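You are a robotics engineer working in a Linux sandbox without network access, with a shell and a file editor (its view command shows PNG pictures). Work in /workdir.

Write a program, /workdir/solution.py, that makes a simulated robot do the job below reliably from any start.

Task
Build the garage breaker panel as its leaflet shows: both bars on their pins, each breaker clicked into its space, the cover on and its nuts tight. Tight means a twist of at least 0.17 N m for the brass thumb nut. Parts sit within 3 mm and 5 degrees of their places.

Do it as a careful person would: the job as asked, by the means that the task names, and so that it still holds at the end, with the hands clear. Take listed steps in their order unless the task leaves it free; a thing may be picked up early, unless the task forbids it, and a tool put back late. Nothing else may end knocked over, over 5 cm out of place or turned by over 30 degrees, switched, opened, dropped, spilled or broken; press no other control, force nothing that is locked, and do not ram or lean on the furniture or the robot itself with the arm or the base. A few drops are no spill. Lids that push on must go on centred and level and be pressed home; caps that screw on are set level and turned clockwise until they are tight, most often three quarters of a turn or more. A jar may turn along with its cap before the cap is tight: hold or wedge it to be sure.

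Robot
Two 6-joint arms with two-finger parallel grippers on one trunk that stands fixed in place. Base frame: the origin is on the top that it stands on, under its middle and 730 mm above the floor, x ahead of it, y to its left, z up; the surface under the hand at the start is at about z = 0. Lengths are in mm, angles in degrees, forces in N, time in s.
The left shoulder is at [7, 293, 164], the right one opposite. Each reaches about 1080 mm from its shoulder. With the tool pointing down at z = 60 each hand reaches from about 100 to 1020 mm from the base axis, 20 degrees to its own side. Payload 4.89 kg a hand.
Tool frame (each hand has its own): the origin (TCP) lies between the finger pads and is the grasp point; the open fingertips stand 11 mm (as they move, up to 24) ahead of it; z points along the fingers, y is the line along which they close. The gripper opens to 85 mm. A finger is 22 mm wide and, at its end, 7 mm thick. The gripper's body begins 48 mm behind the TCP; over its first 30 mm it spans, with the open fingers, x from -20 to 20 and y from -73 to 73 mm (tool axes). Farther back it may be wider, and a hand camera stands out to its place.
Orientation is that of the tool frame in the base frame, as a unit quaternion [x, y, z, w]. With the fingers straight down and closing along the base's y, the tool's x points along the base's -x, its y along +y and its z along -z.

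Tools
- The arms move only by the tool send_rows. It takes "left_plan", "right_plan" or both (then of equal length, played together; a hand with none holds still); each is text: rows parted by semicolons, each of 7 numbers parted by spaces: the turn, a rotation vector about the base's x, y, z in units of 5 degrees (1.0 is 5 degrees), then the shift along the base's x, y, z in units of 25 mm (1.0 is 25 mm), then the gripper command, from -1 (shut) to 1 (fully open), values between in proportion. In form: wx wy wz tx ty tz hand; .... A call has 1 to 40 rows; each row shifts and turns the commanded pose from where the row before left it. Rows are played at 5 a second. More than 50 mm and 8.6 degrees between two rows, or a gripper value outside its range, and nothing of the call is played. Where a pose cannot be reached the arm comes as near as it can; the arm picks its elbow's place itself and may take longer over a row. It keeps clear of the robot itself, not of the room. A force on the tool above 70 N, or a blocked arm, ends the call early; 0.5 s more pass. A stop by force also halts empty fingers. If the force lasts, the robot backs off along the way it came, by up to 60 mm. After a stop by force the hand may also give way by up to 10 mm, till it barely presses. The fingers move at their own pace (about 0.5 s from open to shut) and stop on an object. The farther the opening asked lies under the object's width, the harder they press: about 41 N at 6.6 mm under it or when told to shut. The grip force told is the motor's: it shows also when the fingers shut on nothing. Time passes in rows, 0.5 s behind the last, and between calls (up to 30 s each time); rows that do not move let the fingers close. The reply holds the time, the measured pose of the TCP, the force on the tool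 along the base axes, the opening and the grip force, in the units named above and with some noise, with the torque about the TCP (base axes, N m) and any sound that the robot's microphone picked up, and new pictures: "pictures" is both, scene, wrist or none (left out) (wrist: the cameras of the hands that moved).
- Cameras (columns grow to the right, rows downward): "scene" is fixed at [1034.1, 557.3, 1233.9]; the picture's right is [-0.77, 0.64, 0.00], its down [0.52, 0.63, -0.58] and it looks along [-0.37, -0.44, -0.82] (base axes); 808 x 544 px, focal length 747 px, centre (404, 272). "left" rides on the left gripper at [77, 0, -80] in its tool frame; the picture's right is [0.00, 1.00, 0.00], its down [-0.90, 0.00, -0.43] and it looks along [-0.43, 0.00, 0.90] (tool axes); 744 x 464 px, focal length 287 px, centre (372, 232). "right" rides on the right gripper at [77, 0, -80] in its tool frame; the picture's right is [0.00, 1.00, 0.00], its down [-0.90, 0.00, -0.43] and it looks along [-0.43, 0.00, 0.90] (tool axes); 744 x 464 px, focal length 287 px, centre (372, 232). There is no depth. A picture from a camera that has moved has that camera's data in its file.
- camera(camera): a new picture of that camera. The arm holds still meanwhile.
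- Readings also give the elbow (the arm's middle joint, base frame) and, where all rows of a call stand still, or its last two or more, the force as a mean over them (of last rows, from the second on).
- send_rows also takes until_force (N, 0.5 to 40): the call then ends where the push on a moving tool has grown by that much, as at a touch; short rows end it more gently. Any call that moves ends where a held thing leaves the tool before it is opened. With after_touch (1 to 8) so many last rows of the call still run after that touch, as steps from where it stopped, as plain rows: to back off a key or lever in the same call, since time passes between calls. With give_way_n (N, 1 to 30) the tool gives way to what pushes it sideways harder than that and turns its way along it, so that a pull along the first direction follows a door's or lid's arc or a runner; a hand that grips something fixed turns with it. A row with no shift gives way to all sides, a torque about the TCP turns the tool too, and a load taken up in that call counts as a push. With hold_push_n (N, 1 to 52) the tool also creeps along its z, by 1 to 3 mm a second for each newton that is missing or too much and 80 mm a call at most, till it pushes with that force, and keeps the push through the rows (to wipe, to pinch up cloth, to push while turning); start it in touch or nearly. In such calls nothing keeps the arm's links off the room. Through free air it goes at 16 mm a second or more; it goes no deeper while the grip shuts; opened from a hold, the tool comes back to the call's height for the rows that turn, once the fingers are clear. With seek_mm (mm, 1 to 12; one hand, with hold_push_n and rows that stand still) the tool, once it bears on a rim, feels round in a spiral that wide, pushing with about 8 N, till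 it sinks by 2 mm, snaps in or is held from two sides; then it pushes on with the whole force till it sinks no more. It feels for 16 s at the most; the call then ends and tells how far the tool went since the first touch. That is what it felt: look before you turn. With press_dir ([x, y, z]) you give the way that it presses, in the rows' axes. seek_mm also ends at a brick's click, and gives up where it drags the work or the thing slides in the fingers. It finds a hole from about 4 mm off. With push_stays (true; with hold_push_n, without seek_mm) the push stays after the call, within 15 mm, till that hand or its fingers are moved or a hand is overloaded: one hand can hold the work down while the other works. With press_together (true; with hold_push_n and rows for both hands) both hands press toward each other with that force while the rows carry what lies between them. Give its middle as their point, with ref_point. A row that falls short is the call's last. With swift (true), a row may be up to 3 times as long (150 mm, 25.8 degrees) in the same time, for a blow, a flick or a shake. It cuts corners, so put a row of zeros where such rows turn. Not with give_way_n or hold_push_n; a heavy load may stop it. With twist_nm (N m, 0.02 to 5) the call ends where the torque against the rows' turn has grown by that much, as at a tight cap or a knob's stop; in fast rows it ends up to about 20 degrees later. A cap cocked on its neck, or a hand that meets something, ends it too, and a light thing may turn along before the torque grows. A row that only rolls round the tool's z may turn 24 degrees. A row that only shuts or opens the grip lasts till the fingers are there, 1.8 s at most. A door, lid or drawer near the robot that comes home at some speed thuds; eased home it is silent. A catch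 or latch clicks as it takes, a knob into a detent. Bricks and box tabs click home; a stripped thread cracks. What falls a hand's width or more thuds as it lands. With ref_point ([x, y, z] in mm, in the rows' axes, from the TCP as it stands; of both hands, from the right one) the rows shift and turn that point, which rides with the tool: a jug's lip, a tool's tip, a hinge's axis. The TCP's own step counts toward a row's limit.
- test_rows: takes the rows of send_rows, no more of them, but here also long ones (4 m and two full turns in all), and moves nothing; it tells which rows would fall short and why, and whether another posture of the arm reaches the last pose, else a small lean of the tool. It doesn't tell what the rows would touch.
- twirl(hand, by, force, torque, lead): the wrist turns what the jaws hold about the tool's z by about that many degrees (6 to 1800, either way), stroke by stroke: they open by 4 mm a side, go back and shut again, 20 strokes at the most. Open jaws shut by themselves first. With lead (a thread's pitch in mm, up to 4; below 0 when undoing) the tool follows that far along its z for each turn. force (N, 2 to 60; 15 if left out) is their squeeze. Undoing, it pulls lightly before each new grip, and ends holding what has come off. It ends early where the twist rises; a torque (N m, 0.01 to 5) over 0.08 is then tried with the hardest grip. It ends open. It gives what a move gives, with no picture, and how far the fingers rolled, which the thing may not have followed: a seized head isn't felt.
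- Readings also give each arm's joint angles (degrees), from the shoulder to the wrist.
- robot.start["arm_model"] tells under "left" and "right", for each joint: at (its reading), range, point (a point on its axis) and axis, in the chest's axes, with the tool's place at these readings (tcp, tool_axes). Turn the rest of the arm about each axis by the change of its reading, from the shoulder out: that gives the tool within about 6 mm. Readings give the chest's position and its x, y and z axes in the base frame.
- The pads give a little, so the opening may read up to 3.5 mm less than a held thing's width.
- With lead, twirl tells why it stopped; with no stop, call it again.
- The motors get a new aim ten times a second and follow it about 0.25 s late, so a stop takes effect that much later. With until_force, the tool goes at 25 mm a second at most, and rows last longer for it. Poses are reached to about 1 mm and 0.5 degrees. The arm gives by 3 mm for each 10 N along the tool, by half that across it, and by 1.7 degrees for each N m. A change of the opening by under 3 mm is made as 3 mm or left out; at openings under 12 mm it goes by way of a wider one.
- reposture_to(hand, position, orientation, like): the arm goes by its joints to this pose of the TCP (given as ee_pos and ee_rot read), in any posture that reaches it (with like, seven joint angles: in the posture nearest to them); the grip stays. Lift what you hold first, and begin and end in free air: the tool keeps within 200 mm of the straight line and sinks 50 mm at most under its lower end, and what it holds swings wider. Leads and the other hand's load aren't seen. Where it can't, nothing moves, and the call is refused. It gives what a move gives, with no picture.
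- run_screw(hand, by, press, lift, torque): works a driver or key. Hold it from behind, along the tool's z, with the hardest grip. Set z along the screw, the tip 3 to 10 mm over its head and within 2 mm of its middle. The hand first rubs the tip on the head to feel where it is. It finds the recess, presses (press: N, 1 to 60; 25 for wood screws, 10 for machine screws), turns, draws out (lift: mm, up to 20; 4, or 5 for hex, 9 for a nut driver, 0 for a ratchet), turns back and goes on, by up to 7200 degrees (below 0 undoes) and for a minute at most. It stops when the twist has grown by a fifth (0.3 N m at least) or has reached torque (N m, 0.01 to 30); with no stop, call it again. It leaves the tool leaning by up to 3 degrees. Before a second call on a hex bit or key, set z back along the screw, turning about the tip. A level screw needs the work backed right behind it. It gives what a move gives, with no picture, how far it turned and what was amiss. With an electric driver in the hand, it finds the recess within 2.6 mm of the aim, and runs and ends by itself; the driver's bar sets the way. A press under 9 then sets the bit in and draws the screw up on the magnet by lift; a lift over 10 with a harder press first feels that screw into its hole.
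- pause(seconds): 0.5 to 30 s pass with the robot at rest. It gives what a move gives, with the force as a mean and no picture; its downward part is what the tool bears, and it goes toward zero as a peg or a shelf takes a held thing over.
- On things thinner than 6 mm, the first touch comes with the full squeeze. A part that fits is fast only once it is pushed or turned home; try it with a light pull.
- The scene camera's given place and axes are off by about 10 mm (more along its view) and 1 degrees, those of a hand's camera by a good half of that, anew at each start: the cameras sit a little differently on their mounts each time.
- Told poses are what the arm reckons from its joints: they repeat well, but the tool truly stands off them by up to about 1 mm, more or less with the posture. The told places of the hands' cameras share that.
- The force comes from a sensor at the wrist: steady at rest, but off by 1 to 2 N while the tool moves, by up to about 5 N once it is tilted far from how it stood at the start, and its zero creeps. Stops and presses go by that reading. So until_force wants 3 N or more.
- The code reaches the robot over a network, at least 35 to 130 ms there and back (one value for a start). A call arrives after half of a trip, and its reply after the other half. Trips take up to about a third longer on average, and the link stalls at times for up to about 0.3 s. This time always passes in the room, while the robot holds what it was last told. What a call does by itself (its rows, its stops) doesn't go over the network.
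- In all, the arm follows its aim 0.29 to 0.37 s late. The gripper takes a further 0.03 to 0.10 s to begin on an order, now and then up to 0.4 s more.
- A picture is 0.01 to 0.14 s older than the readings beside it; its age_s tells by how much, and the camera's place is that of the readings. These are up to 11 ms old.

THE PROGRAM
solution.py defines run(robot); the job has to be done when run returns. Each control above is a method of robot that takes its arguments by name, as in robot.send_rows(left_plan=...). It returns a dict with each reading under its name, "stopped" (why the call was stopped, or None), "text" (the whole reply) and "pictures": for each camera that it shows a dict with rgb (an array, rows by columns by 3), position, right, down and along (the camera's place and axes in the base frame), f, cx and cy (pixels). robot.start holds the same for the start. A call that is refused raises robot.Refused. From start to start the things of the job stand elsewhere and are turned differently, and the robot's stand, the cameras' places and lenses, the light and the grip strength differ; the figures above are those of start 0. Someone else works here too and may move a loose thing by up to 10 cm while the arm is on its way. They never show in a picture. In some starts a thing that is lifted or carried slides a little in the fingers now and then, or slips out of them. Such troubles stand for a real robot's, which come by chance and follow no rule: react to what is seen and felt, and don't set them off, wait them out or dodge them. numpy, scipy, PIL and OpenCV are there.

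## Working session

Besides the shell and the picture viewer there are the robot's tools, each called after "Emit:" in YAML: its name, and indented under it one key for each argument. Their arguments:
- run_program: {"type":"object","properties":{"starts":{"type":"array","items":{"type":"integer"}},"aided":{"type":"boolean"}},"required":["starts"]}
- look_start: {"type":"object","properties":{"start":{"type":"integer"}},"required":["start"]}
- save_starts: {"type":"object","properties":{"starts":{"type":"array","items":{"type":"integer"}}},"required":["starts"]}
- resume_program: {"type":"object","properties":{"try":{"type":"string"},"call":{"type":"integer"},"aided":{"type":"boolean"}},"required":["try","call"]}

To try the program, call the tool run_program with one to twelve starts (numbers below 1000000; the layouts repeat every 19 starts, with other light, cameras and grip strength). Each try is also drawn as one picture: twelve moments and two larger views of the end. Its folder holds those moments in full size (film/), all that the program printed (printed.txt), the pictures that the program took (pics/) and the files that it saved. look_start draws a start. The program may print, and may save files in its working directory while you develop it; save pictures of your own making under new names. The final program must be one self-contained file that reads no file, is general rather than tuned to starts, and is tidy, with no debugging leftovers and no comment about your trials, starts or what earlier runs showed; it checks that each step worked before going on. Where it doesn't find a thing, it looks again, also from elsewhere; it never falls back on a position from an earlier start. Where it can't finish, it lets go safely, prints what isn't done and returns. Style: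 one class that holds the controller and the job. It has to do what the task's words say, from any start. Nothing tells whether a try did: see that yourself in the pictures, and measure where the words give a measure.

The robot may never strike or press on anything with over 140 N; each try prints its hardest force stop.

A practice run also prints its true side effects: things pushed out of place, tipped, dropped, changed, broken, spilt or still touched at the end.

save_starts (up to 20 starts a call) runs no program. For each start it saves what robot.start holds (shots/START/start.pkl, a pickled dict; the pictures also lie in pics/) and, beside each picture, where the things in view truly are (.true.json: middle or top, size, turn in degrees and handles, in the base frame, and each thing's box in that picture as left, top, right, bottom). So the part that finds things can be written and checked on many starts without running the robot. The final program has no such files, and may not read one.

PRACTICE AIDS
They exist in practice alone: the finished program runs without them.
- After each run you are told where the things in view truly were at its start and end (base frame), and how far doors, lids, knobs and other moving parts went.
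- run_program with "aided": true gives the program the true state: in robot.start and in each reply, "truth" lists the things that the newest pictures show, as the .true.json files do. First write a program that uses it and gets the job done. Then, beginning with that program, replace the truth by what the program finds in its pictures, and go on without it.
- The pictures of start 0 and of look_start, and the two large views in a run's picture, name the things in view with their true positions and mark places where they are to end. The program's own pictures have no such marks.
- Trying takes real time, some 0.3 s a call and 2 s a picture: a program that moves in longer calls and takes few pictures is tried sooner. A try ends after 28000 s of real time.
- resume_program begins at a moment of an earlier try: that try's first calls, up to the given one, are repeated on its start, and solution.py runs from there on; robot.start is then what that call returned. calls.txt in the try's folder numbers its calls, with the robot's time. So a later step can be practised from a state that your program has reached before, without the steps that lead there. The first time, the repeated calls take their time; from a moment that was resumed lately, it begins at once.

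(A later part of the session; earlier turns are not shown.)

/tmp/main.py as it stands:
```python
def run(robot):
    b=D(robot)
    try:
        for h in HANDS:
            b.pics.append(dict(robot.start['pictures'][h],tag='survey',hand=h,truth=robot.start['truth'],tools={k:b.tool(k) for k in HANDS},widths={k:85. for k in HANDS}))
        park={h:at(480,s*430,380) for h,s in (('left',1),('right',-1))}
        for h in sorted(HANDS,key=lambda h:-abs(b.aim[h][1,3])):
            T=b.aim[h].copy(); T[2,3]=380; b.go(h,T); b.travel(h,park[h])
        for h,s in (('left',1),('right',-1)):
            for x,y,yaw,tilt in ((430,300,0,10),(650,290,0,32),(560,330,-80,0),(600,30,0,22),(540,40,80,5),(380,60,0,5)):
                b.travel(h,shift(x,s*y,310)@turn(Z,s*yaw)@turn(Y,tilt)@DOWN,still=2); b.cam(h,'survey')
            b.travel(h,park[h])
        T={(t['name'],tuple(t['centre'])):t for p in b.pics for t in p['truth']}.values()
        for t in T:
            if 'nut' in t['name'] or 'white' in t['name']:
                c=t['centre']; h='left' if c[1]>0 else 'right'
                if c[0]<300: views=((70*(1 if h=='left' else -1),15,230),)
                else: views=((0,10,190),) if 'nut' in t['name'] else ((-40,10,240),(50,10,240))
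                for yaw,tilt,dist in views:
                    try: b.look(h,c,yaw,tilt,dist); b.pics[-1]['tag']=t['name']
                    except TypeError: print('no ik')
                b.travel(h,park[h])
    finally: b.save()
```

Emit:
run_program:
  starts: [0,1,2,3,4,5,6,7,8,9]
  aided: true

```text
start 0: the program ran to its end; ended at 71 s after 41 calls; force stops 0; side effects: none; picture: runs/009_start0/film.png
truly, at the start (base frame, mm): garage breaker panel middle [475.0, 10.0, 47.0], turned 90.0 degrees; neutral bar middle [400.0, -295.0, 26.0], turned 90.0 degrees; ground bar middle [450.0, -295.0, 26.0], turned 90.0 degrees; panel cover middle [535.0, 315.0, 34.0], turned 180.0 degrees; white double breaker middle [520.0, -359.0, 31.0], turned -113.0 degrees; blue breaker middle [638.0, -428.0, 18.0], turned -95.0 degrees; red breaker middle [701.0, -7.0, 21.0], turned -1.0 degrees; blue breaker middle [708.0, -247.0, 21.0], turned 1.0 degrees; yellow breaker middle [391.0, -410.0, 21.0], turned -90.0 degrees; green double breaker middle [535.0, -255.0, 31.0], turned 83.0 degrees; red breaker middle [692.0, -119.0, 21.0], turned 25.0 degrees; blue breaker middle [708.0, 66.0, 21.0], turned 0.0 degrees; red breaker middle [618.0, -194.0, 21.0], turned -24.0 degrees; blue breaker middle [704.0, -192.0, 45.0], turned -91.0 degrees; brass thumb nut middle [644.0, 124.0, 19.0], turned -121.0 degrees; brass thumb nut middle [588.0, 14.0, 19.0], turned -90.0 degrees
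truly, at the end (base frame, mm): garage breaker panel middle [475.0, 10.0, 47.0], turned 90.0 degrees; neutral bar middle [400.0, -295.0, 26.0], turned 90.0 degrees; ground bar middle [450.0, -295.0, 26.0], turned 90.0 degrees; panel cover middle [535.0, 315.0, 34.0], turned 180.0 degrees; white double breaker middle [520.0, -359.0, 31.0], turned -113.0 degrees; blue breaker middle [638.0, -428.0, 18.0], turned -95.0 degrees; red breaker middle [701.0, -7.0, 21.0], turned -1.0 degrees; blue breaker middle [708.0, -247.0, 21.0], turned 1.0 degrees; yellow breaker middle [391.0, -410.0, 21.0], turned -90.0 degrees; green double breaker middle [535.0, -255.0, 31.0], turned 83.0 degrees; red breaker middle [692.0, -119.0, 21.0], turned 25.0 degrees; blue breaker middle [708.0, 66.0, 21.0], turned 0.0 degrees; red breaker middle [618.0, -194.0, 21.0], turned -24.0 degrees; blue breaker middle [704.0, -192.0, 45.0], turned -91.0 degrees; brass thumb nut middle [644.0, 124.0, 19.0], turned -121.0 degrees; brass thumb nut middle [588.0, 14.0, 19.0], turned -90.0 degrees

start 1: the program ran to its end; ended at 67 s after 39 calls; force stops 0; side effects: none; picture: runs/009_start1/film.png
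truly, at the start (base frame, mm): garage breaker panel middle [526.0, -31.0, 47.0], turned 91.0 degrees; neutral bar middle [459.0, -338.0, 26.0], turned 91.0 degrees; ground bar middle [509.0, -337.0, 26.0], turned 91.0 degrees; panel cover middle [578.0, 275.0, 34.0], turned -179.0 degrees; white double breaker middle [769.0, -277.0, 30.0], turned 1.0 degrees; blue breaker middle [587.0, -291.0, 45.0], turned 91.0 degrees; red breaker middle [663.0, -105.0, 21.0], turned 59.0 degrees; blue breaker middle [663.0, -399.0, 21.0], turned 105.0 degrees; yellow breaker middle [543.0, -461.0, 19.0], turned -89.0 degrees; green double breaker middle [586.0, -229.0, 45.0], turned 91.0 degrees; red breaker middle [568.0, -342.0, 21.0], turned 87.0 degrees; blue breaker middle [767.0, 100.0, 19.0], turned 1.0 degrees; red breaker middle [758.0, -465.0, 17.0], turned -89.0 degrees; blue breaker middle [685.0, -272.0, 21.0], turned -42.0 degrees; brass thumb nut middle [769.0, 5.0, 7.0], turned 51.0 degrees; brass thumb nut middle [770.0, -141.0, 9.0], turned 99.0 degrees
truly, at the end (base frame, mm): garage breaker panel middle [526.0, -31.0, 47.0], turned 91.0 degrees; neutral bar middle [459.0, -338.0, 26.0], turned 91.0 degrees; ground bar middle [509.0, -337.0, 26.0], turned 91.0 degrees; panel cover middle [578.0, 275.0, 34.0], turned -179.0 degrees; white double breaker middle [769.0, -277.0, 30.0], turned 1.0 degrees; blue breaker middle [587.0, -291.0, 45.0], turned 91.0 degrees; red breaker middle [663.0, -105.0, 21.0], turned 59.0 degrees; blue breaker middle [663.0, -399.0, 21.0], turned 105.0 degrees; yellow breaker middle [543.0, -461.0, 19.0], turned -89.0 degrees; green double breaker middle [586.0, -229.0, 45.0], turned 91.0 degrees; red breaker middle [568.0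, -342.0, 21.0], turned 87.0 degrees; blue breaker middle [767.0, 100.0, 19.0], turned 1.0 degrees; red breaker middle [758.0, -465.0, 17.0], turned -89.0 degrees; blue breaker middle [685.0, -272.0, 21.0], turned -42.0 degrees; brass thumb nut middle [769.0, 5.0, 7.0], turned 51.0 degrees; brass thumb nut middle [770.0, -141.0, 9.0], turned 99.0 degrees
no ik
 r [ 814.5 -152.9  130.8] err [ -3.73 -11.9   24.45] [ 0.23 -0.71 -0.02] F [-0.1, 0.3, 1.4] [-0.02, -0.08, -0.01] w 85.3 0.0 63.4 ['the right upper arm leant on something, up to 95 N', 'hardest press of base, trunk or arm so far: 91 N', 'stops so far: 1', 'stopped in row 17 (right hand): the arm was blocked (upper arm on something outside); the commanded pose is now the measured one']

start 2: the program ran to its end; ended at 75 s after 41 calls; force stops 0; side effects: none; picture: runs/009_start2/film.png
truly, at the start (base frame, mm): garage breaker panel middle [538.0, 21.0, 47.0], turned 93.0 degrees; neutral bar middle [482.0, -288.0, 26.0], turned 93.0 degrees; ground bar middle [532.0, -285.0, 26.0], turned 93.0 degrees; panel cover middle [580.0, 329.0, 34.0], turned -177.0 degrees; white double breaker middle [685.0, -24.0, 31.0], turned -113.0 degrees; blue breaker middle [679.0, -395.0, 21.0], turned -88.0 degrees; red breaker middle [714.0, -105.0, 45.0], turned 93.0 degrees; blue breaker middle [650.0, -306.0, 21.0], turned 125.0 degrees; yellow breaker middle [433.0, -323.0, 17.0], turned -177.0 degrees; green double breaker middle [800.0, -176.0, 27.0], turned 1.0 degrees; red breaker middle [607.0, -381.0, 21.0], turned -93.0 degrees; blue breaker middle [503.0, -183.0, 21.0], turned -91.0 degrees; red breaker middle [738.0, -326.0, 21.0], turned 176.0 degrees; blue breaker middle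 [690.0, -153.0, 21.0], turned -115.0 degrees; brass thumb nut middle [759.0, 93.0, 19.0], turned -101.0 degrees; brass thumb nut middle [756.0, 5.0, 19.0], turned -4.0 degrees
truly, at the end (base frame, mm): garage breaker panel middle [538.0, 21.0, 47.0], turned 93.0 degrees; neutral bar middle [482.0, -288.0, 26.0], turned 93.0 degrees; ground bar middle [532.0, -285.0, 26.0], turned 93.0 degrees; panel cover middle [580.0, 329.0, 34.0], turned -177.0 degrees; white double breaker middle [685.0, -24.0, 31.0], turned -113.0 degrees; blue breaker middle [679.0, -395.0, 21.0], turned -88.0 degrees; red breaker middle [714.0, -105.0, 45.0], turned 93.0 degrees; blue breaker middle [650.0, -306.0, 21.0], turned 125.0 degrees; yellow breaker middle [433.0, -323.0, 17.0], turned -177.0 degrees; green double breaker middle [800.0, -176.0, 27.0], turned 1.0 degrees; red breaker middle [607.0, -381.0, 21.0], turned -93.0 degrees; blue breaker middle [503.0, -183.0, 21.0], turned -91.0 degrees; red breaker middle [738.0, -326.0, 21.0], turned 176.0 degrees; blue breaker middle [690.0, -153.0, 21.0], turned -115.0 degrees; brass thumb nut middle [759.0, 93.0, 19.0], turned -101.0 degrees; brass thumb nut middle [756.0, 5.0, 19.0], turned -4.0 degrees

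start 3: the program ran to its end; ended at 71 s after 41 calls; force stops 0; side effects: none; picture: runs/009_start3/film.png
truly, at the start (base frame, mm): garage breaker panel middle [482.0, 26.0, 47.0], turned 89.0 degrees; neutral bar middle [403.0, -278.0, 26.0], turned 89.0 degrees; ground bar middle [453.0, -279.0, 26.0], turned 89.0 degrees; panel cover middle [546.0, 330.0, 34.0], turned 179.0 degrees; white double breaker middle [647.0, -238.0, 45.0], turned 89.0 degrees; blue breaker middle [431.0, -180.0, 21.0], turned -100.0 degrees; red breaker middle [602.0, -362.0, 21.0], turned -15.0 degrees; blue breaker middle [543.0, -254.0, 21.0], turned -106.0 degrees; yellow breaker middle [716.0, -334.0, 19.0], turned -1.0 degrees; green double breaker middle [535.0, -174.0, 45.0], turned 89.0 degrees; red breaker middle [351.0, -308.0, 17.0], turned 179.0 degrees; blue breaker middle [626.0, -54.0, 21.0], turned -21.0 degrees; red breaker middle [517.0, -350.0, 21.0], turned -99.0 degrees; blue breaker middle [725.0, -189.0, 18.0], turned -1.0 degrees; brass thumb nut middle [634.0, -180.0, 19.0], turned -49.0 degrees; brass thumb nut middle [711.0, 35.0, 19.0], turned -55.0 degrees
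truly, at the end (base frame, mm): garage breaker panel middle [482.0, 26.0, 47.0], turned 89.0 degrees; neutral bar middle [403.0, -278.0, 26.0], turned 89.0 degrees; ground bar middle [453.0, -279.0, 26.0], turned 89.0 degrees; panel cover middle [546.0, 330.0, 34.0], turned 179.0 degrees; white double breaker middle [647.0, -238.0, 45.0], turned 89.0 degrees; blue breaker middle [431.0, -180.0, 21.0], turned -100.0 degrees; red breaker middle [602.0, -362.0, 21.0], turned -15.0 degrees; blue breaker middle [543.0, -254.0, 21.0], turned -106.0 degrees; yellow breaker middle [716.0, -334.0, 19.0], turned -1.0 degrees; green double breaker middle [535.0, -174.0, 45.0], turned 89.0 degrees; red breaker middle [351.0, -308.0, 17.0], turned 179.0 degrees; blue breaker middle [626.0, -54.0, 21.0], turned -21.0 degrees; red breaker middle [517.0, -350.0, 21.0], turned -99.0 degrees; blue breaker middle [725.0, -189.0, 18.0], turned -1.0 degrees; brass thumb nut middle [634.0, -180.0, 19.0], turned -49.0 degrees; brass thumb nut middle [711.0, 35.0, 19.0], turned -55.0 degrees
 l [759.3  43.8 129.9] err [ 0.07  8.8  13.55] [ 0.34 -0.48 -0.03] F [0.3, -0.3, -0.5] [0.07, 0.08, -0.02] w 85.1 0.1 67.4 ['the left upper arm leant on something, up to 70 N', 'hardest press of base, trunk or arm so far: 70 N', 'stops so far: 1', 'stopped in row 18 (left hand): the arm was blocked (upper arm on something outside); the commanded pose is now the measured one']

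start 4: the program ran to its end; ended at 69 s after 41 calls; force stops 0; side effects: none; picture: runs/009_start4/film.png
truly, at the start (base frame, mm): garage breaker panel middle [469.0, -43.0, 47.0], turned 89.0 degrees; neutral bar middle [388.0, -346.0, 26.0], turned 89.0 degrees; ground bar middle [438.0, -347.0, 26.0], turned 89.0 degrees; panel cover middle [536.0, 261.0, 34.0], turned 179.0 degrees; white double breaker middle [632.0, -335.0, 31.0], turned -30.0 degrees; blue breaker middle [524.0, -349.0, 21.0], turned 145.0 degrees; red breaker middle [687.0, -53.0, 21.0], turned -50.0 degrees; blue breaker middle [631.0, -430.0, 21.0], turned -147.0 degrees; yellow breaker middle [408.0, -475.0, 18.0], turned -91.0 degrees; green double breaker middle [520.0, -243.0, 45.0], turned 89.0 degrees; red breaker middle [549.0, -460.0, 21.0], turned -110.0 degrees; blue breaker middle [586.0, -173.0, 45.0], turned 1.0 degrees; red breaker middle [708.0, -353.0, 18.0], turned -3.0 degrees; blue breaker middle [623.0, -218.0, 21.0], turned 134.0 degrees; brass thumb nut middle [655.0, -121.0, 19.0], turned 141.0 degrees; brass thumb nut middle [599.0, 24.0, 19.0], turned -3.0 degrees
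truly, at the end (base frame, mm): garage breaker panel middle [469.0, -43.0, 47.0], turned 89.0 degrees; neutral bar middle [388.0, -346.0, 26.0], turned 89.0 degrees; ground bar middle [438.0, -347.0, 26.0], turned 89.0 degrees; panel cover middle [536.0, 261.0, 34.0], turned 179.0 degrees; white double breaker middle [632.0, -335.0, 31.0], turned -30.0 degrees; blue breaker middle [524.0, -349.0, 21.0], turned 145.0 degrees; red breaker middle [687.0, -53.0, 21.0], turned -50.0 degrees; blue breaker middle [631.0, -430.0, 21.0], turned -147.0 degrees; yellow breaker middle [408.0, -475.0, 18.0], turned -91.0 degrees; green double breaker middle [520.0, -243.0, 45.0], turned 89.0 degrees; red breaker middle [549.0, -460.0, 21.0], turned -110.0 degrees; blue breaker middle [586.0, -173.0, 45.0], turned 1.0 degrees; red breaker middle [708.0, -353.0, 18.0], turned -3.0 degrees; blue breaker middle [623.0, -218.0, 21.0], turned 134.0 degrees; brass thumb nut middle [655.0, -121.0, 19.0], turned 141.0 degrees; brass thumb nut middle [599.0, 24.0, 19.0], turned -3.0 degrees

start 5: the program ran to its end; ended at 66 s after 39 calls; force stops 0; side effects: none; picture: runs/009_start5/film.png
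truly, at the start (base frame, mm): garage breaker panel middle [572.0, 25.0, 47.0], turned 91.0 degrees; neutral bar middle [501.0, -281.0, 26.0], turned 91.0 degrees; ground bar middle [551.0, -280.0, 26.0], turned 91.0 degrees; panel cover middle [629.0, 331.0, 34.0], turned -179.0 degrees; white double breaker middle [728.0, -209.0, 31.0], turned -94.0 degrees; blue breaker middle [628.0, -256.0, 21.0], turned -121.0 degrees; red breaker middle [703.0, -123.0, 21.0], turned 177.0 degrees; blue breaker middle [744.0, -296.0, 45.0], turned 91.0 degrees; yellow breaker middle [647.0, -402.0, 19.0], turned -89.0 degrees; green double breaker middle [630.0, -173.0, 45.0], turned 91.0 degrees; red breaker middle [534.0, -380.0, 21.0], turned -141.0 degrees; blue breaker middle [772.0, 26.0, 21.0], turned 127.0 degrees; red breaker middle [774.0, -401.0, 20.0], turned -89.0 degrees; blue breaker middle [818.0, -212.0, 19.0], turned 1.0 degrees; brass thumb nut middle [811.0, 90.0, 9.0], turned -147.0 degrees; brass thumb nut middle [762.0, 73.0, 19.0], turned 11.0 degrees
truly, at the end (base frame, mm): garage breaker panel middle [572.0, 25.0, 47.0], turned 91.0 degrees; neutral bar middle [501.0, -281.0, 26.0], turned 91.0 degrees; ground bar middle [551.0, -280.0, 26.0], turned 91.0 degrees; panel cover middle [629.0, 331.0, 34.0], turned -179.0 degrees; white double breaker middle [728.0, -209.0, 31.0], turned -94.0 degrees; blue breaker middle [628.0, -256.0, 21.0], turned -121.0 degrees; red breaker middle [703.0, -123.0, 21.0], turned 177.0 degrees; blue breaker middle [744.0, -296.0, 45.0], turned 91.0 degrees; yellow breaker middle [647.0, -402.0, 19.0], turned -89.0 degrees; green double breaker middle [630.0, -173.0, 45.0], turned 91.0 degrees; red breaker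 middle [534.0, -380.0, 21.0], turned -141.0 degrees; blue breaker middle [772.0, 26.0, 21.0], turned 127.0 degrees; red breaker middle [774.0, -401.0, 20.0], turned -89.0 degrees; blue breaker middle [818.0, -212.0, 19.0], turned 1.0 degrees; brass thumb nut middle [811.0, 90.0, 9.0], turned -147.0 degrees; brass thumb nut middle [762.0, 73.0, 19.0], turned 11.0 degrees
no ik

start 6: the program ran to its end; ended at 67 s after 41 calls; force stops 0; side effects: none; picture: runs/009_start6/film.png
truly, at the start (base frame, mm): garage breaker panel middle [436.0, -29.0, 47.0], turned -92.0 degrees; neutral bar middle [520.0, 274.0, 26.0], turned -92.0 degrees; ground bar middle [470.0, 276.0, 26.0], turned -92.0 degrees; panel cover middle [368.0, -332.0, 34.0], turned -2.0 degrees; white double breaker middle [349.0, 403.0, 29.0], turned 88.0 degrees; blue breaker middle [294.0, 347.0, 21.0], turned 73.0 degrees; red breaker middle [304.0, -152.0, 21.0], turned 166.0 degrees; blue breaker middle [217.0, 222.0, 21.0], turned 152.0 degrees; yellow breaker middle [528.0, 394.0, 20.0], turned 88.0 degrees; green double breaker middle [299.0, 201.0, 31.0], turned 12.0 degrees; red breaker middle [390.0, 296.0, 45.0], turned -92.0 degrees; blue breaker middle [386.0, 222.0, 21.0], turned 68.0 degrees; red breaker middle [212.0, 296.0, 21.0], turned -180.0 degrees; blue breaker middle [223.0, 25.0, 21.0], turned 145.0 degrees; brass thumb nut middle [314.0, -24.0, 19.0], turned -96.0 degrees; brass thumb nut middle [169.0, -94.0, 7.0], turned 69.0 degrees
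truly, at the end (base frame, mm): garage breaker panel middle [436.0, -29.0, 47.0], turned -92.0 degrees; neutral bar middle [520.0, 274.0, 26.0], turned -92.0 degrees; ground bar middle [470.0, 276.0, 26.0], turned -92.0 degrees; panel cover middle [368.0, -332.0, 34.0], turned -2.0 degrees; white double breaker middle [349.0, 403.0, 29.0], turned 88.0 degrees; blue breaker middle [294.0, 347.0, 21.0], turned 73.0 degrees; red breaker middle [304.0, -152.0, 21.0], turned 166.0 degrees; blue breaker middle [217.0, 222.0, 21.0], turned 152.0 degrees; yellow breaker middle [528.0, 394.0, 20.0], turned 88.0 degrees; green double breaker middle [299.0, 201.0, 31.0], turned 12.0 degrees; red breaker middle [390.0, 296.0, 45.0], turned -92.0 degrees; blue breaker middle [386.0, 222.0, 21.0], turned 68.0 degrees; red breaker middle [212.0, 296.0, 21.0], turned -180.0 degrees; blue breaker middle [223.0, 25.0, 21.0], turned 145.0 degrees; brass thumb nut middle [314.0, -24.0, 19.0], turned -96.0 degrees; brass thumb nut middle [262.0, 73.0, 19.0], turned 115.0 degrees

start 7: the program ran to its end; ended at 72 s after 41 calls; force stops 0; side effects: none; picture: runs/009_start7/film.png
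truly, at the start (base frame, mm): garage breaker panel middle [475.0, 10.0, 47.0], turned 90.0 degrees; neutral bar middle [400.0, -295.0, 26.0], turned 90.0 degrees; ground bar middle [450.0, -295.0, 26.0], turned 90.0 degrees; panel cover middle [535.0, 315.0, 34.0], turned 180.0 degrees; white double breaker middle [643.0, -251.0, 45.0], turned 90.0 degrees; blue breaker middle [530.0, -423.0, 19.0], turned -90.0 degrees; red breaker middle [727.0, -118.0, 17.0], turned 0.0 degrees; blue breaker middle [668.0, -331.0, 21.0], turned 127.0 degrees; yellow breaker middle [650.0, -425.0, 18.0], turned -90.0 degrees; green double breaker middle [533.0, -249.0, 31.0], turned -91.0 degrees; red breaker middle [519.0, -352.0, 21.0], turned 140.0 degrees; blue breaker middle [616.0, -2.0, 21.0], turned -106.0 degrees; red breaker middle [643.0, -375.0, 45.0], turned 90.0 degrees; blue breaker middle [595.0, -154.0, 21.0], turned -154.0 degrees; brass thumb nut middle [714.0, -264.0, 9.0], turned 165.0 degrees; brass thumb nut middle [646.0, 127.0, 19.0], turned -141.0 degrees
truly, at the end (base frame, mm): garage breaker panel middle [475.0, 10.0, 47.0], turned 90.0 degrees; neutral bar middle [400.0, -295.0, 26.0], turned 90.0 degrees; ground bar middle [450.0, -295.0, 26.0], turned 90.0 degrees; panel cover middle [535.0, 315.0, 34.0], turned 180.0 degrees; white double breaker middle [643.0, -251.0, 45.0], turned 90.0 degrees; blue breaker middle [530.0, -423.0, 19.0], turned -90.0 degrees; red breaker middle [727.0, -118.0, 17.0], turned 0.0 degrees; blue breaker middle [668.0, -331.0, 21.0], turned 127.0 degrees; yellow breaker middle [650.0, -425.0, 18.0], turned -90.0 degrees; green double breaker middle [533.0, -249.0, 31.0], turned -91.0 degrees; red breaker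 middle [519.0, -352.0, 21.0], turned 140.0 degrees; blue breaker middle [616.0, -2.0, 21.0], turned -106.0 degrees; red breaker middle [643.0, -375.0, 45.0], turned 90.0 degrees; blue breaker middle [595.0, -154.0, 21.0], turned -154.0 degrees; brass thumb nut middle [714.0, -264.0, 9.0], turned 165.0 degrees; brass thumb nut middle [646.0, 127.0, 19.0], turned -141.0 degrees

start 8: the program ran to its end; ended at 67 s after 41 calls; force stops 0; side effects: none; picture: runs/009_start8/film.png
truly, at the start (base frame, mm): garage breaker panel middle [461.0, 35.0, 47.0], turned 89.0 degrees; neutral bar middle [379.0, -268.0, 26.0], turned 89.0 degrees; ground bar middle [428.0, -269.0, 26.0], turned 89.0 degrees; panel cover middle [529.0, 339.0, 34.0], turned 179.0 degrees; white double breaker middle [505.0, -334.0, 31.0], turned -114.0 degrees; blue breaker middle [389.0, -166.0, 21.0], turned -87.0 degrees; red breaker middle [692.0, -376.0, 19.0], turned -2.0 degrees; blue breaker middle [701.0, -261.0, 18.0], turned -1.0 degrees; yellow breaker middle [416.0, -403.0, 17.0], turned -92.0 degrees; green double breaker middle [511.0, -165.0, 45.0], turned 89.0 degrees; red breaker middle [508.0, -289.0, 45.0], turned 88.0 degrees; blue breaker middle [652.0, -51.0, 21.0], turned -126.0 degrees; red breaker middle [651.0, -196.0, 21.0], turned 142.0 degrees; blue breaker middle [701.0, 37.0, 19.0], turned -1.0 degrees; brass thumb nut middle [615.0, -102.0, 19.0], turned 139.0 degrees; brass thumb nut middle [673.0, 99.0, 19.0], turned 139.0 degrees
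truly, at the end (base frame, mm): garage breaker panel middle [461.0, 35.0, 47.0], turned 89.0 degrees; neutral bar middle [379.0, -268.0, 26.0], turned 89.0 degrees; ground bar middle [428.0, -269.0, 26.0], turned 89.0 degrees; panel cover middle [529.0, 339.0, 34.0], turned 179.0 degrees; white double breaker middle [505.0, -334.0, 31.0], turned -114.0 degrees; blue breaker middle [389.0, -166.0, 21.0], turned -87.0 degrees; red breaker middle [692.0, -376.0, 19.0], turned -2.0 degrees; blue breaker middle [701.0, -261.0, 18.0], turned -1.0 degrees; yellow breaker middle [416.0, -403.0, 17.0], turned -92.0 degrees; green double breaker middle [511.0, -165.0, 45.0], turned 89.0 degrees; red breaker middle [508.0, -289.0, 45.0], turned 88.0 degrees; blue breaker middle [652.0, -51.0, 21.0], turned -126.0 degrees; red breaker middle [651.0, -196.0, 21.0], turned 142.0 degrees; blue breaker middle [701.0, 37.0, 19.0], turned -1.0 degrees; brass thumb nut middle [615.0, -102.0, 19.0], turned 139.0 degrees; brass thumb nut middle [673.0, 99.0, 19.0], turned 139.0 degrees

start 9: the program ran to its end; ended at 76 s after 41 calls; force stops 0; side effects: none; picture: runs/009_start9/film.png
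truly, at the start (base frame, mm): garage breaker panel middle [543.0, 55.0, 47.0], turned -95.0 degrees; neutral bar middle [500.0, -295.0, 26.0], turned 90.0 degrees; ground bar middle [550.0, -295.0, 26.0], turned 90.0 degrees; panel cover middle [635.0, 315.0, 34.0], turned 180.0 degrees; white double breaker middle [792.0, -240.0, 31.0], turned 5.0 degrees; blue breaker middle [450.0, -238.0, 18.0], turned -179.0 degrees; red breaker middle [743.0, -127.0, 45.0], turned 90.0 degrees; blue breaker middle [797.0, -320.0, 21.0], turned 16.0 degrees; yellow breaker middle [608.0, -391.0, 21.0], turned -79.0 degrees; green double breaker middle [823.0, -12.0, 28.0], turned 0.0 degrees; red breaker middle [675.0, -421.0, 19.0], turned -90.0 degrees; blue breaker middle [694.0, -257.0, 21.0], turned -90.0 degrees; red breaker middle [773.0, -397.0, 21.0], turned -91.0 degrees; blue breaker middle [672.0, -189.0, 21.0], turned -122.0 degrees; brass thumb nut middle [800.0, 120.0, 19.0], turned -50.0 degrees; brass thumb nut middle [735.0, 139.0, 19.0], turned -177.0 degrees
truly, at the end (base frame, mm): garage breaker panel middle [543.0, 55.0, 47.0], turned -95.0 degrees; neutral bar middle [500.0, -295.0, 26.0], turned 90.0 degrees; ground bar middle [550.0, -295.0, 26.0], turned 90.0 degrees; panel cover middle [635.0, 315.0, 34.0], turned 180.0 degrees; white double breaker middle [792.0, -240.0, 31.0], turned 5.0 degrees; blue breaker middle [450.0, -238.0, 18.0], turned -179.0 degrees; red breaker middle [743.0, -127.0, 45.0], turned 90.0 degrees; blue breaker middle [797.0, -320.0, 21.0], turned 16.0 degrees; yellow breaker middle [608.0, -391.0, 21.0], turned -79.0 degrees; green double breaker middle [823.0, -12.0, 28.0], turned 0.0 degrees; red breaker middle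 [675.0, -421.0, 19.0], turned -90.0 degrees; blue breaker middle [694.0, -257.0, 21.0], turned -90.0 degrees; red breaker middle [773.0, -397.0, 21.0], turned -91.0 degrees; blue breaker middle [672.0, -189.0, 21.0], turned -122.0 degrees; brass thumb nut middle [800.0, 120.0, 19.0], turned -50.0 degrees; brass thumb nut middle [735.0, 139.0, 19.0], turned -177.0 degrees
```

```bash
cd /workdir
sed -i "s/if 'nut' in t\['name'\] or 'white' in t\['name'\]:/if ('nut' in t['name'] or 'white' in t['name']) and t['centre'][0]<745:/; s/views=((0,10,190),) if 'nut'/views=((0,0,190),) if 'nut'/" /tmp/main.py && cat src/10_geom.py dev0.py /tmp/main.py > solution.py
```

```text
(no output)
```

Emit:
run_program:
  starts: [10,11,12,13,14,15,16,17,18]
  aided: true

```text
start 10: the program ran to its end; ended at 64 s after 36 calls; force stops 0; side effects: none; picture: runs/010_start10/film.png
truly, at the start (base frame, mm): garage breaker panel middle [566.0, 8.0, 47.0], turned -97.0 degrees; neutral bar middle [500.0, -295.0, 26.0], turned 90.0 degrees; ground bar middle [550.0, -295.0, 26.0], turned 90.0 degrees; panel cover middle [635.0, 315.0, 34.0], turned 180.0 degrees; white double breaker middle [800.0, -255.0, 31.0], turned -8.0 degrees; blue breaker middle [647.0, -214.0, 21.0], turned -179.0 degrees; red breaker middle [763.0, -172.0, 21.0], turned -91.0 degrees; blue breaker middle [541.0, -413.0, 21.0], turned -91.0 degrees; yellow breaker middle [629.0, -425.0, 18.0], turned -90.0 degrees; green double breaker middle [662.0, -322.0, 31.0], turned 140.0 degrees; red breaker middle [454.0, -230.0, 19.0], turned 180.0 degrees; blue breaker middle [825.0, 46.0, 17.0], turned 0.0 degrees; red breaker middle [707.0, -245.0, 21.0], turned -174.0 degrees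; blue breaker middle [709.0, -65.0, 21.0], turned -24.0 degrees; brass thumb nut middle [736.0, 62.0, 19.0], turned 111.0 degrees; brass thumb nut middle [559.0, -190.0, 19.0], turned -33.0 degrees
truly, at the end (base frame, mm): garage breaker panel middle [566.0, 8.0, 47.0], turned -97.0 degrees; neutral bar middle [500.0, -295.0, 26.0], turned 90.0 degrees; ground bar middle [550.0, -295.0, 26.0], turned 90.0 degrees; panel cover middle [635.0, 315.0, 34.0], turned 180.0 degrees; white double breaker middle [800.0, -255.0, 31.0], turned -8.0 degrees; blue breaker middle [647.0, -214.0, 21.0], turned -179.0 degrees; red breaker middle [763.0, -172.0, 21.0], turned -91.0 degrees; blue breaker middle [541.0, -413.0, 21.0], turned -91.0 degrees; yellow breaker middle [629.0, -425.0, 18.0], turned -90.0 degrees; green double breaker middle [662.0, -322.0, 31.0], turned 140.0 degrees; red breaker middle [454.0, -230.0, 19.0], turned 180.0 degrees; blue breaker middle [825.0, 46.0, 17.0], turned 0.0 degrees; red breaker middle [707.0, -245.0, 21.0], turned -174.0 degrees; blue breaker middle [709.0, -65.0, 21.0], turned -24.0 degrees; brass thumb nut middle [736.0, 62.0, 19.0], turned 111.0 degrees; brass thumb nut middle [559.0, -190.0, 19.0], turned -33.0 degrees

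start 11: the program ran to its end; ended at 74 s after 41 calls; force stops 0; side effects: none; picture: runs/010_start11/film.png
truly, at the start (base frame, mm): garage breaker panel middle [468.0, 23.0, 47.0], turned 88.0 degrees; neutral bar middle [383.0, -279.0, 26.0], turned 88.0 degrees; ground bar middle [433.0, -281.0, 26.0], turned 88.0 degrees; panel cover middle [537.0, 326.0, 34.0], turned 178.0 degrees; white double breaker middle [681.0, -190.0, 31.0], turned 16.0 degrees; blue breaker middle [688.0, 27.0, 21.0], turned 31.0 degrees; red breaker middle [715.0, 133.0, 18.0], turned -2.0 degrees; blue breaker middle [702.0, -298.0, 17.0], turned -2.0 degrees; yellow breaker middle [488.0, -384.0, 21.0], turned -130.0 degrees; green double breaker middle [527.0, -202.0, 31.0], turned 13.0 degrees; red breaker middle [652.0, -421.0, 17.0], turned -92.0 degrees; blue breaker middle [654.0, -37.0, 21.0], turned 118.0 degrees; red breaker middle [626.0, -349.0, 21.0], turned -91.0 degrees; blue breaker middle [623.0, -294.0, 45.0], turned 98.0 degrees; brass thumb nut middle [708.0, -110.0, 12.0], turned 92.0 degrees; brass thumb nut middle [582.0, 55.0, 19.0], turned 67.0 degrees
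truly, at the end (base frame, mm): garage breaker panel middle [468.0, 23.0, 47.0], turned 88.0 degrees; neutral bar middle [383.0, -279.0, 26.0], turned 88.0 degrees; ground bar middle [433.0, -281.0, 26.0], turned 88.0 degrees; panel cover middle [537.0, 326.0, 34.0], turned 178.0 degrees; white double breaker middle [681.0, -190.0, 31.0], turned 16.0 degrees; blue breaker middle [688.0, 27.0, 21.0], turned 31.0 degrees; red breaker middle [715.0, 133.0, 18.0], turned -2.0 degrees; blue breaker middle [702.0, -298.0, 17.0], turned -2.0 degrees; yellow breaker middle [488.0, -384.0, 21.0], turned -130.0 degrees; green double breaker middle [527.0, -202.0, 31.0], turned 13.0 degrees; red breaker middle [652.0, -421.0, 17.0], turned -92.0 degrees; blue breaker middle [654.0, -37.0, 21.0], turned 118.0 degrees; red breaker middle [626.0, -349.0, 21.0], turned -91.0 degrees; blue breaker middle [623.0, -294.0, 45.0], turned 98.0 degrees; brass thumb nut middle [708.0, -110.0, 12.0], turned 92.0 degrees; brass thumb nut middle [582.0, 55.0, 19.0], turned 67.0 degrees

start 12: the program ran to its end; ended at 70 s after 41 calls; force stops 0; side effects: none; picture: runs/010_start12/film.png
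truly, at the start (base frame, mm): garage breaker panel middle [475.0, 10.0, 47.0], turned 90.0 degrees; neutral bar middle [400.0, -295.0, 26.0], turned 90.0 degrees; ground bar middle [450.0, -295.0, 26.0], turned 90.0 degrees; panel cover middle [535.0, 315.0, 34.0], turned 180.0 degrees; white double breaker middle [586.0, -391.0, 31.0], turned -92.0 degrees; blue breaker middle [496.0, -221.0, 21.0], turned 171.0 degrees; red breaker middle [577.0, -211.0, 21.0], turned 175.0 degrees; blue breaker middle [643.0, -313.0, 45.0], turned 90.0 degrees; yellow breaker middle [535.0, -309.0, 21.0], turned -123.0 degrees; green double breaker middle [405.0, -430.0, 27.0], turned -90.0 degrees; red breaker middle [709.0, -268.0, 21.0], turned 5.0 degrees; blue breaker middle [711.0, -92.0, 20.0], turned 0.0 degrees; red breaker middle [678.0, -430.0, 17.0], turned -90.0 degrees; blue breaker middle [507.0, -419.0, 19.0], turned -90.0 degrees; brass thumb nut middle [676.0, 10.0, 19.0], turned -122.0 degrees; brass thumb nut middle [714.0, 124.0, 9.0], turned -63.0 degrees
truly, at the end (base frame, mm): garage breaker panel middle [475.0, 10.0, 47.0], turned 90.0 degrees; neutral bar middle [400.0, -295.0, 26.0], turned 90.0 degrees; ground bar middle [450.0, -295.0, 26.0], turned 90.0 degrees; panel cover middle [535.0, 315.0, 34.0], turned 180.0 degrees; white double breaker middle [586.0, -391.0, 31.0], turned -92.0 degrees; blue breaker middle [496.0, -221.0, 21.0], turned 171.0 degrees; red breaker middle [577.0, -211.0, 21.0], turned 175.0 degrees; blue breaker middle [643.0, -313.0, 45.0], turned 90.0 degrees; yellow breaker middle [535.0, -309.0, 21.0], turned -123.0 degrees; green double breaker middle [405.0, -430.0, 27.0], turned -90.0 degrees; red breaker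 middle [709.0, -268.0, 21.0], turned 5.0 degrees; blue breaker middle [711.0, -92.0, 20.0], turned 0.0 degrees; red breaker middle [678.0, -430.0, 17.0], turned -90.0 degrees; blue breaker middle [507.0, -419.0, 19.0], turned -90.0 degrees; brass thumb nut middle [676.0, 10.0, 19.0], turned -122.0 degrees; brass thumb nut middle [714.0, 124.0, 9.0], turned -63.0 degrees

start 13: the program ran to its end; ended at 70 s after 41 calls; force stops 0; side effects: none; picture: runs/010_start13/film.png
truly, at the start (base frame, mm): garage breaker panel middle [475.0, 10.0, 47.0], turned 90.0 degrees; neutral bar middle [400.0, -295.0, 26.0], turned 90.0 degrees; ground bar middle [450.0, -295.0, 26.0], turned 90.0 degrees; panel cover middle [535.0, 315.0, 34.0], turned 180.0 degrees; white double breaker middle [643.0, -251.0, 45.0], turned 90.0 degrees; blue breaker middle [454.0, -425.0, 17.0], turned -90.0 degrees; red breaker middle [717.0, -143.0, 19.0], turned 0.0 degrees; blue breaker middle [643.0, -313.0, 45.0], turned 90.0 degrees; yellow breaker middle [721.0, -392.0, 17.0], turned 0.0 degrees; green double breaker middle [544.0, -232.0, 31.0], turned -140.0 degrees; red breaker middle [552.0, -329.0, 21.0], turned -49.0 degrees; blue breaker middle [595.0, 53.0, 21.0], turned -165.0 degrees; red breaker middle [589.0, -408.0, 21.0], turned -94.0 degrees; blue breaker middle [643.0, -189.0, 45.0], turned 90.0 degrees; brass thumb nut middle [617.0, -42.0, 19.0], turned 115.0 degrees; brass thumb nut middle [635.0, 114.0, 19.0], turned -108.0 degrees
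truly, at the end (base frame, mm): garage breaker panel middle [475.0, 10.0, 47.0], turned 90.0 degrees; neutral bar middle [400.0, -295.0, 26.0], turned 90.0 degrees; ground bar middle [450.0, -295.0, 26.0], turned 90.0 degrees; panel cover middle [535.0, 315.0, 34.0], turned 180.0 degrees; white double breaker middle [643.0, -251.0, 45.0], turned 90.0 degrees; blue breaker middle [454.0, -425.0, 17.0], turned -90.0 degrees; red breaker middle [717.0, -143.0, 19.0], turned 0.0 degrees; blue breaker middle [643.0, -313.0, 45.0], turned 90.0 degrees; yellow breaker middle [721.0, -392.0, 17.0], turned 0.0 degrees; green double breaker middle [544.0, -232.0, 31.0], turned -140.0 degrees; red breaker middle [552.0, -329.0, 21.0], turned -49.0 degrees; blue breaker middle [595.0, 53.0, 21.0], turned -165.0 degrees; red breaker middle [589.0, -408.0, 21.0], turned -94.0 degrees; blue breaker middle [643.0, -189.0, 45.0], turned 90.0 degrees; brass thumb nut middle [617.0, -42.0, 19.0], turned 115.0 degrees; brass thumb nut middle [635.0, 114.0, 19.0], turned -108.0 degrees

start 14: the program ran to its end; ended at 74 s after 41 calls; force stops 0; side effects: none; picture: runs/010_start14/film.png
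truly, at the start (base frame, mm): garage breaker panel middle [467.0, 14.0, 47.0], turned 89.0 degrees; neutral bar middle [389.0, -291.0, 26.0], turned 89.0 degrees; ground bar middle [439.0, -291.0, 26.0], turned 89.0 degrees; panel cover middle [530.0, 318.0, 34.0], turned 179.0 degrees; white double breaker middle [423.0, -180.0, 31.0], turned -124.0 degrees; blue breaker middle [366.0, -390.0, 21.0], turned -129.0 degrees; red breaker middle [575.0, -248.0, 21.0], turned 159.0 degrees; blue breaker middle [487.0, -318.0, 21.0], turned -169.0 degrees; yellow breaker middle [707.0, -249.0, 19.0], turned -1.0 degrees; green double breaker middle [520.0, -186.0, 45.0], turned 89.0 degrees; red breaker middle [466.0, -424.0, 18.0], turned -91.0 degrees; blue breaker middle [598.0, -66.0, 21.0], turned -33.0 degrees; red breaker middle [639.0, -412.0, 21.0], turned -91.0 degrees; blue breaker middle [713.0, -372.0, 17.0], turned -1.0 degrees; brass thumb nut middle [710.0, -120.0, 7.0], turned -51.0 degrees; brass thumb nut middle [612.0, 46.0, 19.0], turned 143.0 degrees
truly, at the end (base frame, mm): garage breaker panel middle [467.0, 14.0, 47.0], turned 89.0 degrees; neutral bar middle [389.0, -291.0, 26.0], turned 89.0 degrees; ground bar middle [439.0, -291.0, 26.0], turned 89.0 degrees; panel cover middle [530.0, 318.0, 34.0], turned 179.0 degrees; white double breaker middle [423.0, -180.0, 31.0], turned -124.0 degrees; blue breaker middle [366.0, -390.0, 21.0], turned -129.0 degrees; red breaker middle [575.0, -248.0, 21.0], turned 159.0 degrees; blue breaker middle [487.0, -318.0, 21.0], turned -169.0 degrees; yellow breaker middle [707.0, -249.0, 19.0], turned -1.0 degrees; green double breaker middle [520.0, -186.0, 45.0], turned 89.0 degrees; red breaker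 middle [466.0, -424.0, 18.0], turned -91.0 degrees; blue breaker middle [598.0, -66.0, 21.0], turned -33.0 degrees; red breaker middle [639.0, -412.0, 21.0], turned -91.0 degrees; blue breaker middle [713.0, -372.0, 17.0], turned -1.0 degrees; brass thumb nut middle [710.0, -120.0, 7.0], turned -51.0 degrees; brass thumb nut middle [612.0, 46.0, 19.0], turned 143.0 degrees

start 15: the program ran to its end; ended at 70 s after 41 calls; force stops 0; side effects: none; picture: runs/010_start15/film.png
truly, at the start (base frame, mm): garage breaker panel middle [464.0, 37.0, 47.0], turned 91.0 degrees; neutral bar middle [394.0, -269.0, 26.0], turned 91.0 degrees; ground bar middle [444.0, -268.0, 26.0], turned 91.0 degrees; panel cover middle [520.0, 343.0, 34.0], turned -179.0 degrees; white double breaker middle [621.0, -219.0, 31.0], turned -101.0 degrees; blue breaker middle [595.0, 17.0, 21.0], turned -23.0 degrees; red breaker middle [715.0, -78.0, 17.0], turned 1.0 degrees; blue breaker middle [709.0, -363.0, 19.0], turned 1.0 degrees; yellow breaker middle [526.0, -400.0, 17.0], turned -89.0 degrees; green double breaker middle [522.0, -161.0, 45.0], turned 91.0 degrees; red breaker middle [342.0, -339.0, 17.0], turned -179.0 degrees; blue breaker middle [707.0, 13.0, 19.0], turned 1.0 degrees; red breaker middle [546.0, -283.0, 21.0], turned -86.0 degrees; blue breaker middle [635.0, -160.0, 45.0], turned 91.0 degrees; brass thumb nut middle [584.0, -102.0, 19.0], turned 112.0 degrees; brass thumb nut middle [593.0, 86.0, 19.0], turned 22.0 degrees
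truly, at the end (base frame, mm): garage breaker panel middle [464.0, 37.0, 47.0], turned 91.0 degrees; neutral bar middle [394.0, -269.0, 26.0], turned 91.0 degrees; ground bar middle [444.0, -268.0, 26.0], turned 91.0 degrees; panel cover middle [520.0, 343.0, 34.0], turned -179.0 degrees; white double breaker middle [621.0, -219.0, 31.0], turned -101.0 degrees; blue breaker middle [595.0, 17.0, 21.0], turned -23.0 degrees; red breaker middle [715.0, -78.0, 17.0], turned 1.0 degrees; blue breaker middle [709.0, -363.0, 19.0], turned 1.0 degrees; yellow breaker middle [526.0, -400.0, 17.0], turned -89.0 degrees; green double breaker middle [522.0, -161.0, 45.0], turned 91.0 degrees; red breaker middle [342.0, -339.0, 17.0], turned -179.0 degrees; blue breaker middle [707.0, 13.0, 19.0], turned 1.0 degrees; red breaker middle [546.0, -283.0, 21.0], turned -86.0 degrees; blue breaker middle [635.0, -160.0, 45.0], turned 91.0 degrees; brass thumb nut middle [584.0, -102.0, 19.0], turned 112.0 degrees; brass thumb nut middle [593.0, 86.0, 19.0], turned 22.0 degrees

start 16: the program ran to its end; ended at 76 s after 44 calls; force stops 0; side effects: none; picture: runs/010_start16/film.png
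truly, at the start (base frame, mm): garage breaker panel middle [425.0, 33.0, 47.0], turned 89.0 degrees; neutral bar middle [344.0, -271.0, 26.0], turned 89.0 degrees; ground bar middle [394.0, -272.0, 26.0], turned 89.0 degrees; panel cover middle [491.0, 337.0, 34.0], turned 179.0 degrees; white double breaker middle [588.0, -231.0, 45.0], turned 89.0 degrees; blue breaker middle [448.0, -276.0, 45.0], turned 6.0 degrees; red breaker middle [602.0, -150.0, 21.0], turned 112.0 degrees; blue breaker middle [640.0, -310.0, 21.0], turned 37.0 degrees; yellow breaker middle [452.0, -379.0, 21.0], turned -100.0 degrees; green double breaker middle [408.0, -153.0, 31.0], turned 114.0 degrees; red breaker middle [497.0, -299.0, 21.0], turned -149.0 degrees; blue breaker middle [665.0, 67.0, 20.0], turned -1.0 degrees; red breaker middle [669.0, -385.0, 17.0], turned -1.0 degrees; blue breaker middle [503.0, -177.0, 21.0], turned 174.0 degrees; brass thumb nut middle [549.0, -32.0, 19.0], turned -176.0 degrees; brass thumb nut middle [639.0, 145.0, 19.0], turned -14.0 degrees
truly, at the end (base frame, mm): garage breaker panel middle [426.0, 33.0, 47.0], turned 89.0 degrees; neutral bar middle [345.0, -271.0, 26.0], turned 89.0 degrees; ground bar middle [395.0, -272.0, 26.0], turned 89.0 degrees; panel cover middle [492.0, 337.0, 34.0], turned 179.0 degrees; white double breaker middle [588.0, -231.0, 45.0], turned 89.0 degrees; blue breaker middle [449.0, -276.0, 45.0], turned 6.0 degrees; red breaker middle [602.0, -150.0, 21.0], turned 110.0 degrees; blue breaker middle [640.0, -310.0, 21.0], turned 36.0 degrees; yellow breaker middle [452.0, -379.0, 21.0], turned -100.0 degrees; green double breaker middle [408.0, -153.0, 31.0], turned 113.0 degrees; red breaker middle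 [497.0, -299.0, 21.0], turned -149.0 degrees; blue breaker middle [666.0, 66.0, 20.0], turned -1.0 degrees; red breaker middle [669.0, -385.0, 17.0], turned -1.0 degrees; blue breaker middle [503.0, -177.0, 21.0], turned 174.0 degrees; brass thumb nut middle [549.0, -32.0, 19.0], turned -176.0 degrees; brass thumb nut middle [640.0, 145.0, 19.0], turned -14.0 degrees
 l [648.8 288.9 312. ] err [-1.2 -1.1  2. ] [-0.06  0.05 -0.22] F [-1.3, 0.2, -0.6] [0.02, -0.08, 0.02] w 85.2 0.0 10.9 ['the left upper arm leant on something, up to 57 N', 'hardest press of base, trunk or arm so far: 57 N']

start 17: the program ran to its end; ended at 72 s after 41 calls; force stops 0; side effects: none; picture: runs/010_start17/film.png
truly, at the start (base frame, mm): garage breaker panel middle [520.0, 3.0, 47.0], turned 90.0 degrees; neutral bar middle [445.0, -302.0, 26.0], turned 90.0 degrees; ground bar middle [495.0, -302.0, 26.0], turned 90.0 degrees; panel cover middle [581.0, 308.0, 34.0], turned 180.0 degrees; white double breaker middle [720.0, -368.0, 31.0], turned -93.0 degrees; blue breaker middle [575.0, -258.0, 45.0], turned 90.0 degrees; red breaker middle [686.0, -94.0, 21.0], turned 41.0 degrees; blue breaker middle [700.0, -171.0, 21.0], turned 142.0 degrees; yellow breaker middle [606.0, -415.0, 21.0], turned -99.0 degrees; green double breaker middle [758.0, -57.0, 30.0], turned 0.0 degrees; red breaker middle [401.0, -300.0, 19.0], turned 180.0 degrees; blue breaker middle [486.0, -209.0, 21.0], turned -92.0 degrees; red breaker middle [598.0, -326.0, 21.0], turned -57.0 degrees; blue breaker middle [735.0, -286.0, 21.0], turned -35.0 degrees; brass thumb nut middle [644.0, -11.0, 19.0], turned -10.0 degrees; brass thumb nut middle [717.0, 141.0, 19.0],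 turned 29.0 degrees
truly, at the end (base frame, mm): garage breaker panel middle [520.0, 3.0, 47.0], turned 90.0 degrees; neutral bar middle [445.0, -302.0, 26.0], turned 90.0 degrees; ground bar middle [495.0, -302.0, 26.0], turned 90.0 degrees; panel cover middle [581.0, 308.0, 34.0], turned 180.0 degrees; white double breaker middle [720.0, -368.0, 31.0], turned -93.0 degrees; blue breaker middle [575.0, -258.0, 45.0], turned 90.0 degrees; red breaker middle [686.0, -94.0, 21.0], turned 41.0 degrees; blue breaker middle [700.0, -171.0, 21.0], turned 142.0 degrees; yellow breaker middle [606.0, -415.0, 21.0], turned -99.0 degrees; green double breaker middle [758.0, -57.0, 30.0], turned 0.0 degrees; red breaker middle [401.0, -300.0, 19.0], turned 180.0 degrees; blue breaker middle [486.0, -209.0, 21.0], turned -92.0 degrees; red breaker middle [598.0, -326.0, 21.0], turned -57.0 degrees; blue breaker middle [735.0, -286.0, 21.0], turned -35.0 degrees; brass thumb nut middle [644.0, -11.0, 19.0], turned -10.0 degrees; brass thumb nut middle [717.0, 141.0, 19.0], turned 29.0 degrees

start 18: the program ran to its end; ended at 70 s after 41 calls; force stops 0; side effects: none; picture: runs/010_start18/film.png
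truly, at the start (base frame, mm): garage breaker panel middle [484.0, 50.0, 47.0], turned 87.0 degrees; neutral bar middle [393.0, -250.0, 26.0], turned 87.0 degrees; ground bar middle [442.0, -253.0, 26.0], turned 87.0 degrees; panel cover middle [560.0, 352.0, 34.0], turned 177.0 degrees; white double breaker middle [695.0, -191.0, 31.0], turned -5.0 degrees; blue breaker middle [615.0, 86.0, 21.0], turned 159.0 degrees; red breaker middle [644.0, -95.0, 45.0], turned 87.0 degrees; blue breaker middle [674.0, -299.0, 21.0], turned 5.0 degrees; yellow breaker middle [487.0, -293.0, 21.0], turned -173.0 degrees; green double breaker middle [525.0, -193.0, 31.0], turned -46.0 degrees; red breaker middle [398.0, -364.0, 22.0], turned -93.0 degrees; blue breaker middle [547.0, -284.0, 45.0], turned -163.0 degrees; red breaker middle [631.0, -367.0, 21.0], turned -92.0 degrees; blue breaker middle [629.0, 1.0, 21.0], turned 169.0 degrees; brass thumb nut middle [396.0, -160.0, 19.0], turned -79.0 degrees; brass thumb nut middle [742.0, 7.0, 7.0], turned 154.0 degrees
truly, at the end (base frame, mm): garage breaker panel middle [484.0, 50.0, 47.0], turned 87.0 degrees; neutral bar middle [393.0, -250.0, 26.0], turned 87.0 degrees; ground bar middle [442.0, -253.0, 26.0], turned 87.0 degrees; panel cover middle [560.0, 352.0, 34.0], turned 177.0 degrees; white double breaker middle [695.0, -191.0, 31.0], turned -5.0 degrees; blue breaker middle [615.0, 86.0, 21.0], turned 159.0 degrees; red breaker middle [644.0, -95.0, 45.0], turned 87.0 degrees; blue breaker middle [674.0, -299.0, 21.0], turned 5.0 degrees; yellow breaker middle [487.0, -293.0, 21.0], turned -173.0 degrees; green double breaker middle [525.0, -193.0, 31.0], turned -46.0 degrees; red breaker middle [398.0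, -364.0, 22.0], turned -93.0 degrees; blue breaker middle [547.0, -284.0, 45.0], turned -163.0 degrees; red breaker middle [631.0, -367.0, 21.0], turned -92.0 degrees; blue breaker middle [629.0, 1.0, 21.0], turned 169.0 degrees; brass thumb nut middle [396.0, -160.0, 19.0], turned -79.0 degrees; brass thumb nut middle [742.0, 7.0, 7.0], turned 154.0 degrees
 l [772.1   6.2 113.3] err [-0.49 -0.8   2.05] [ 0.11 -0.23  0.  ] F [0.3, 0.5, -0.2] [-0.05, 0.04, -0.02] w 85.2 0.1 65.5 ['the left upper arm leant on something, up to 49 N', 'hardest press of base, trunk or arm so far: 48 N']
```

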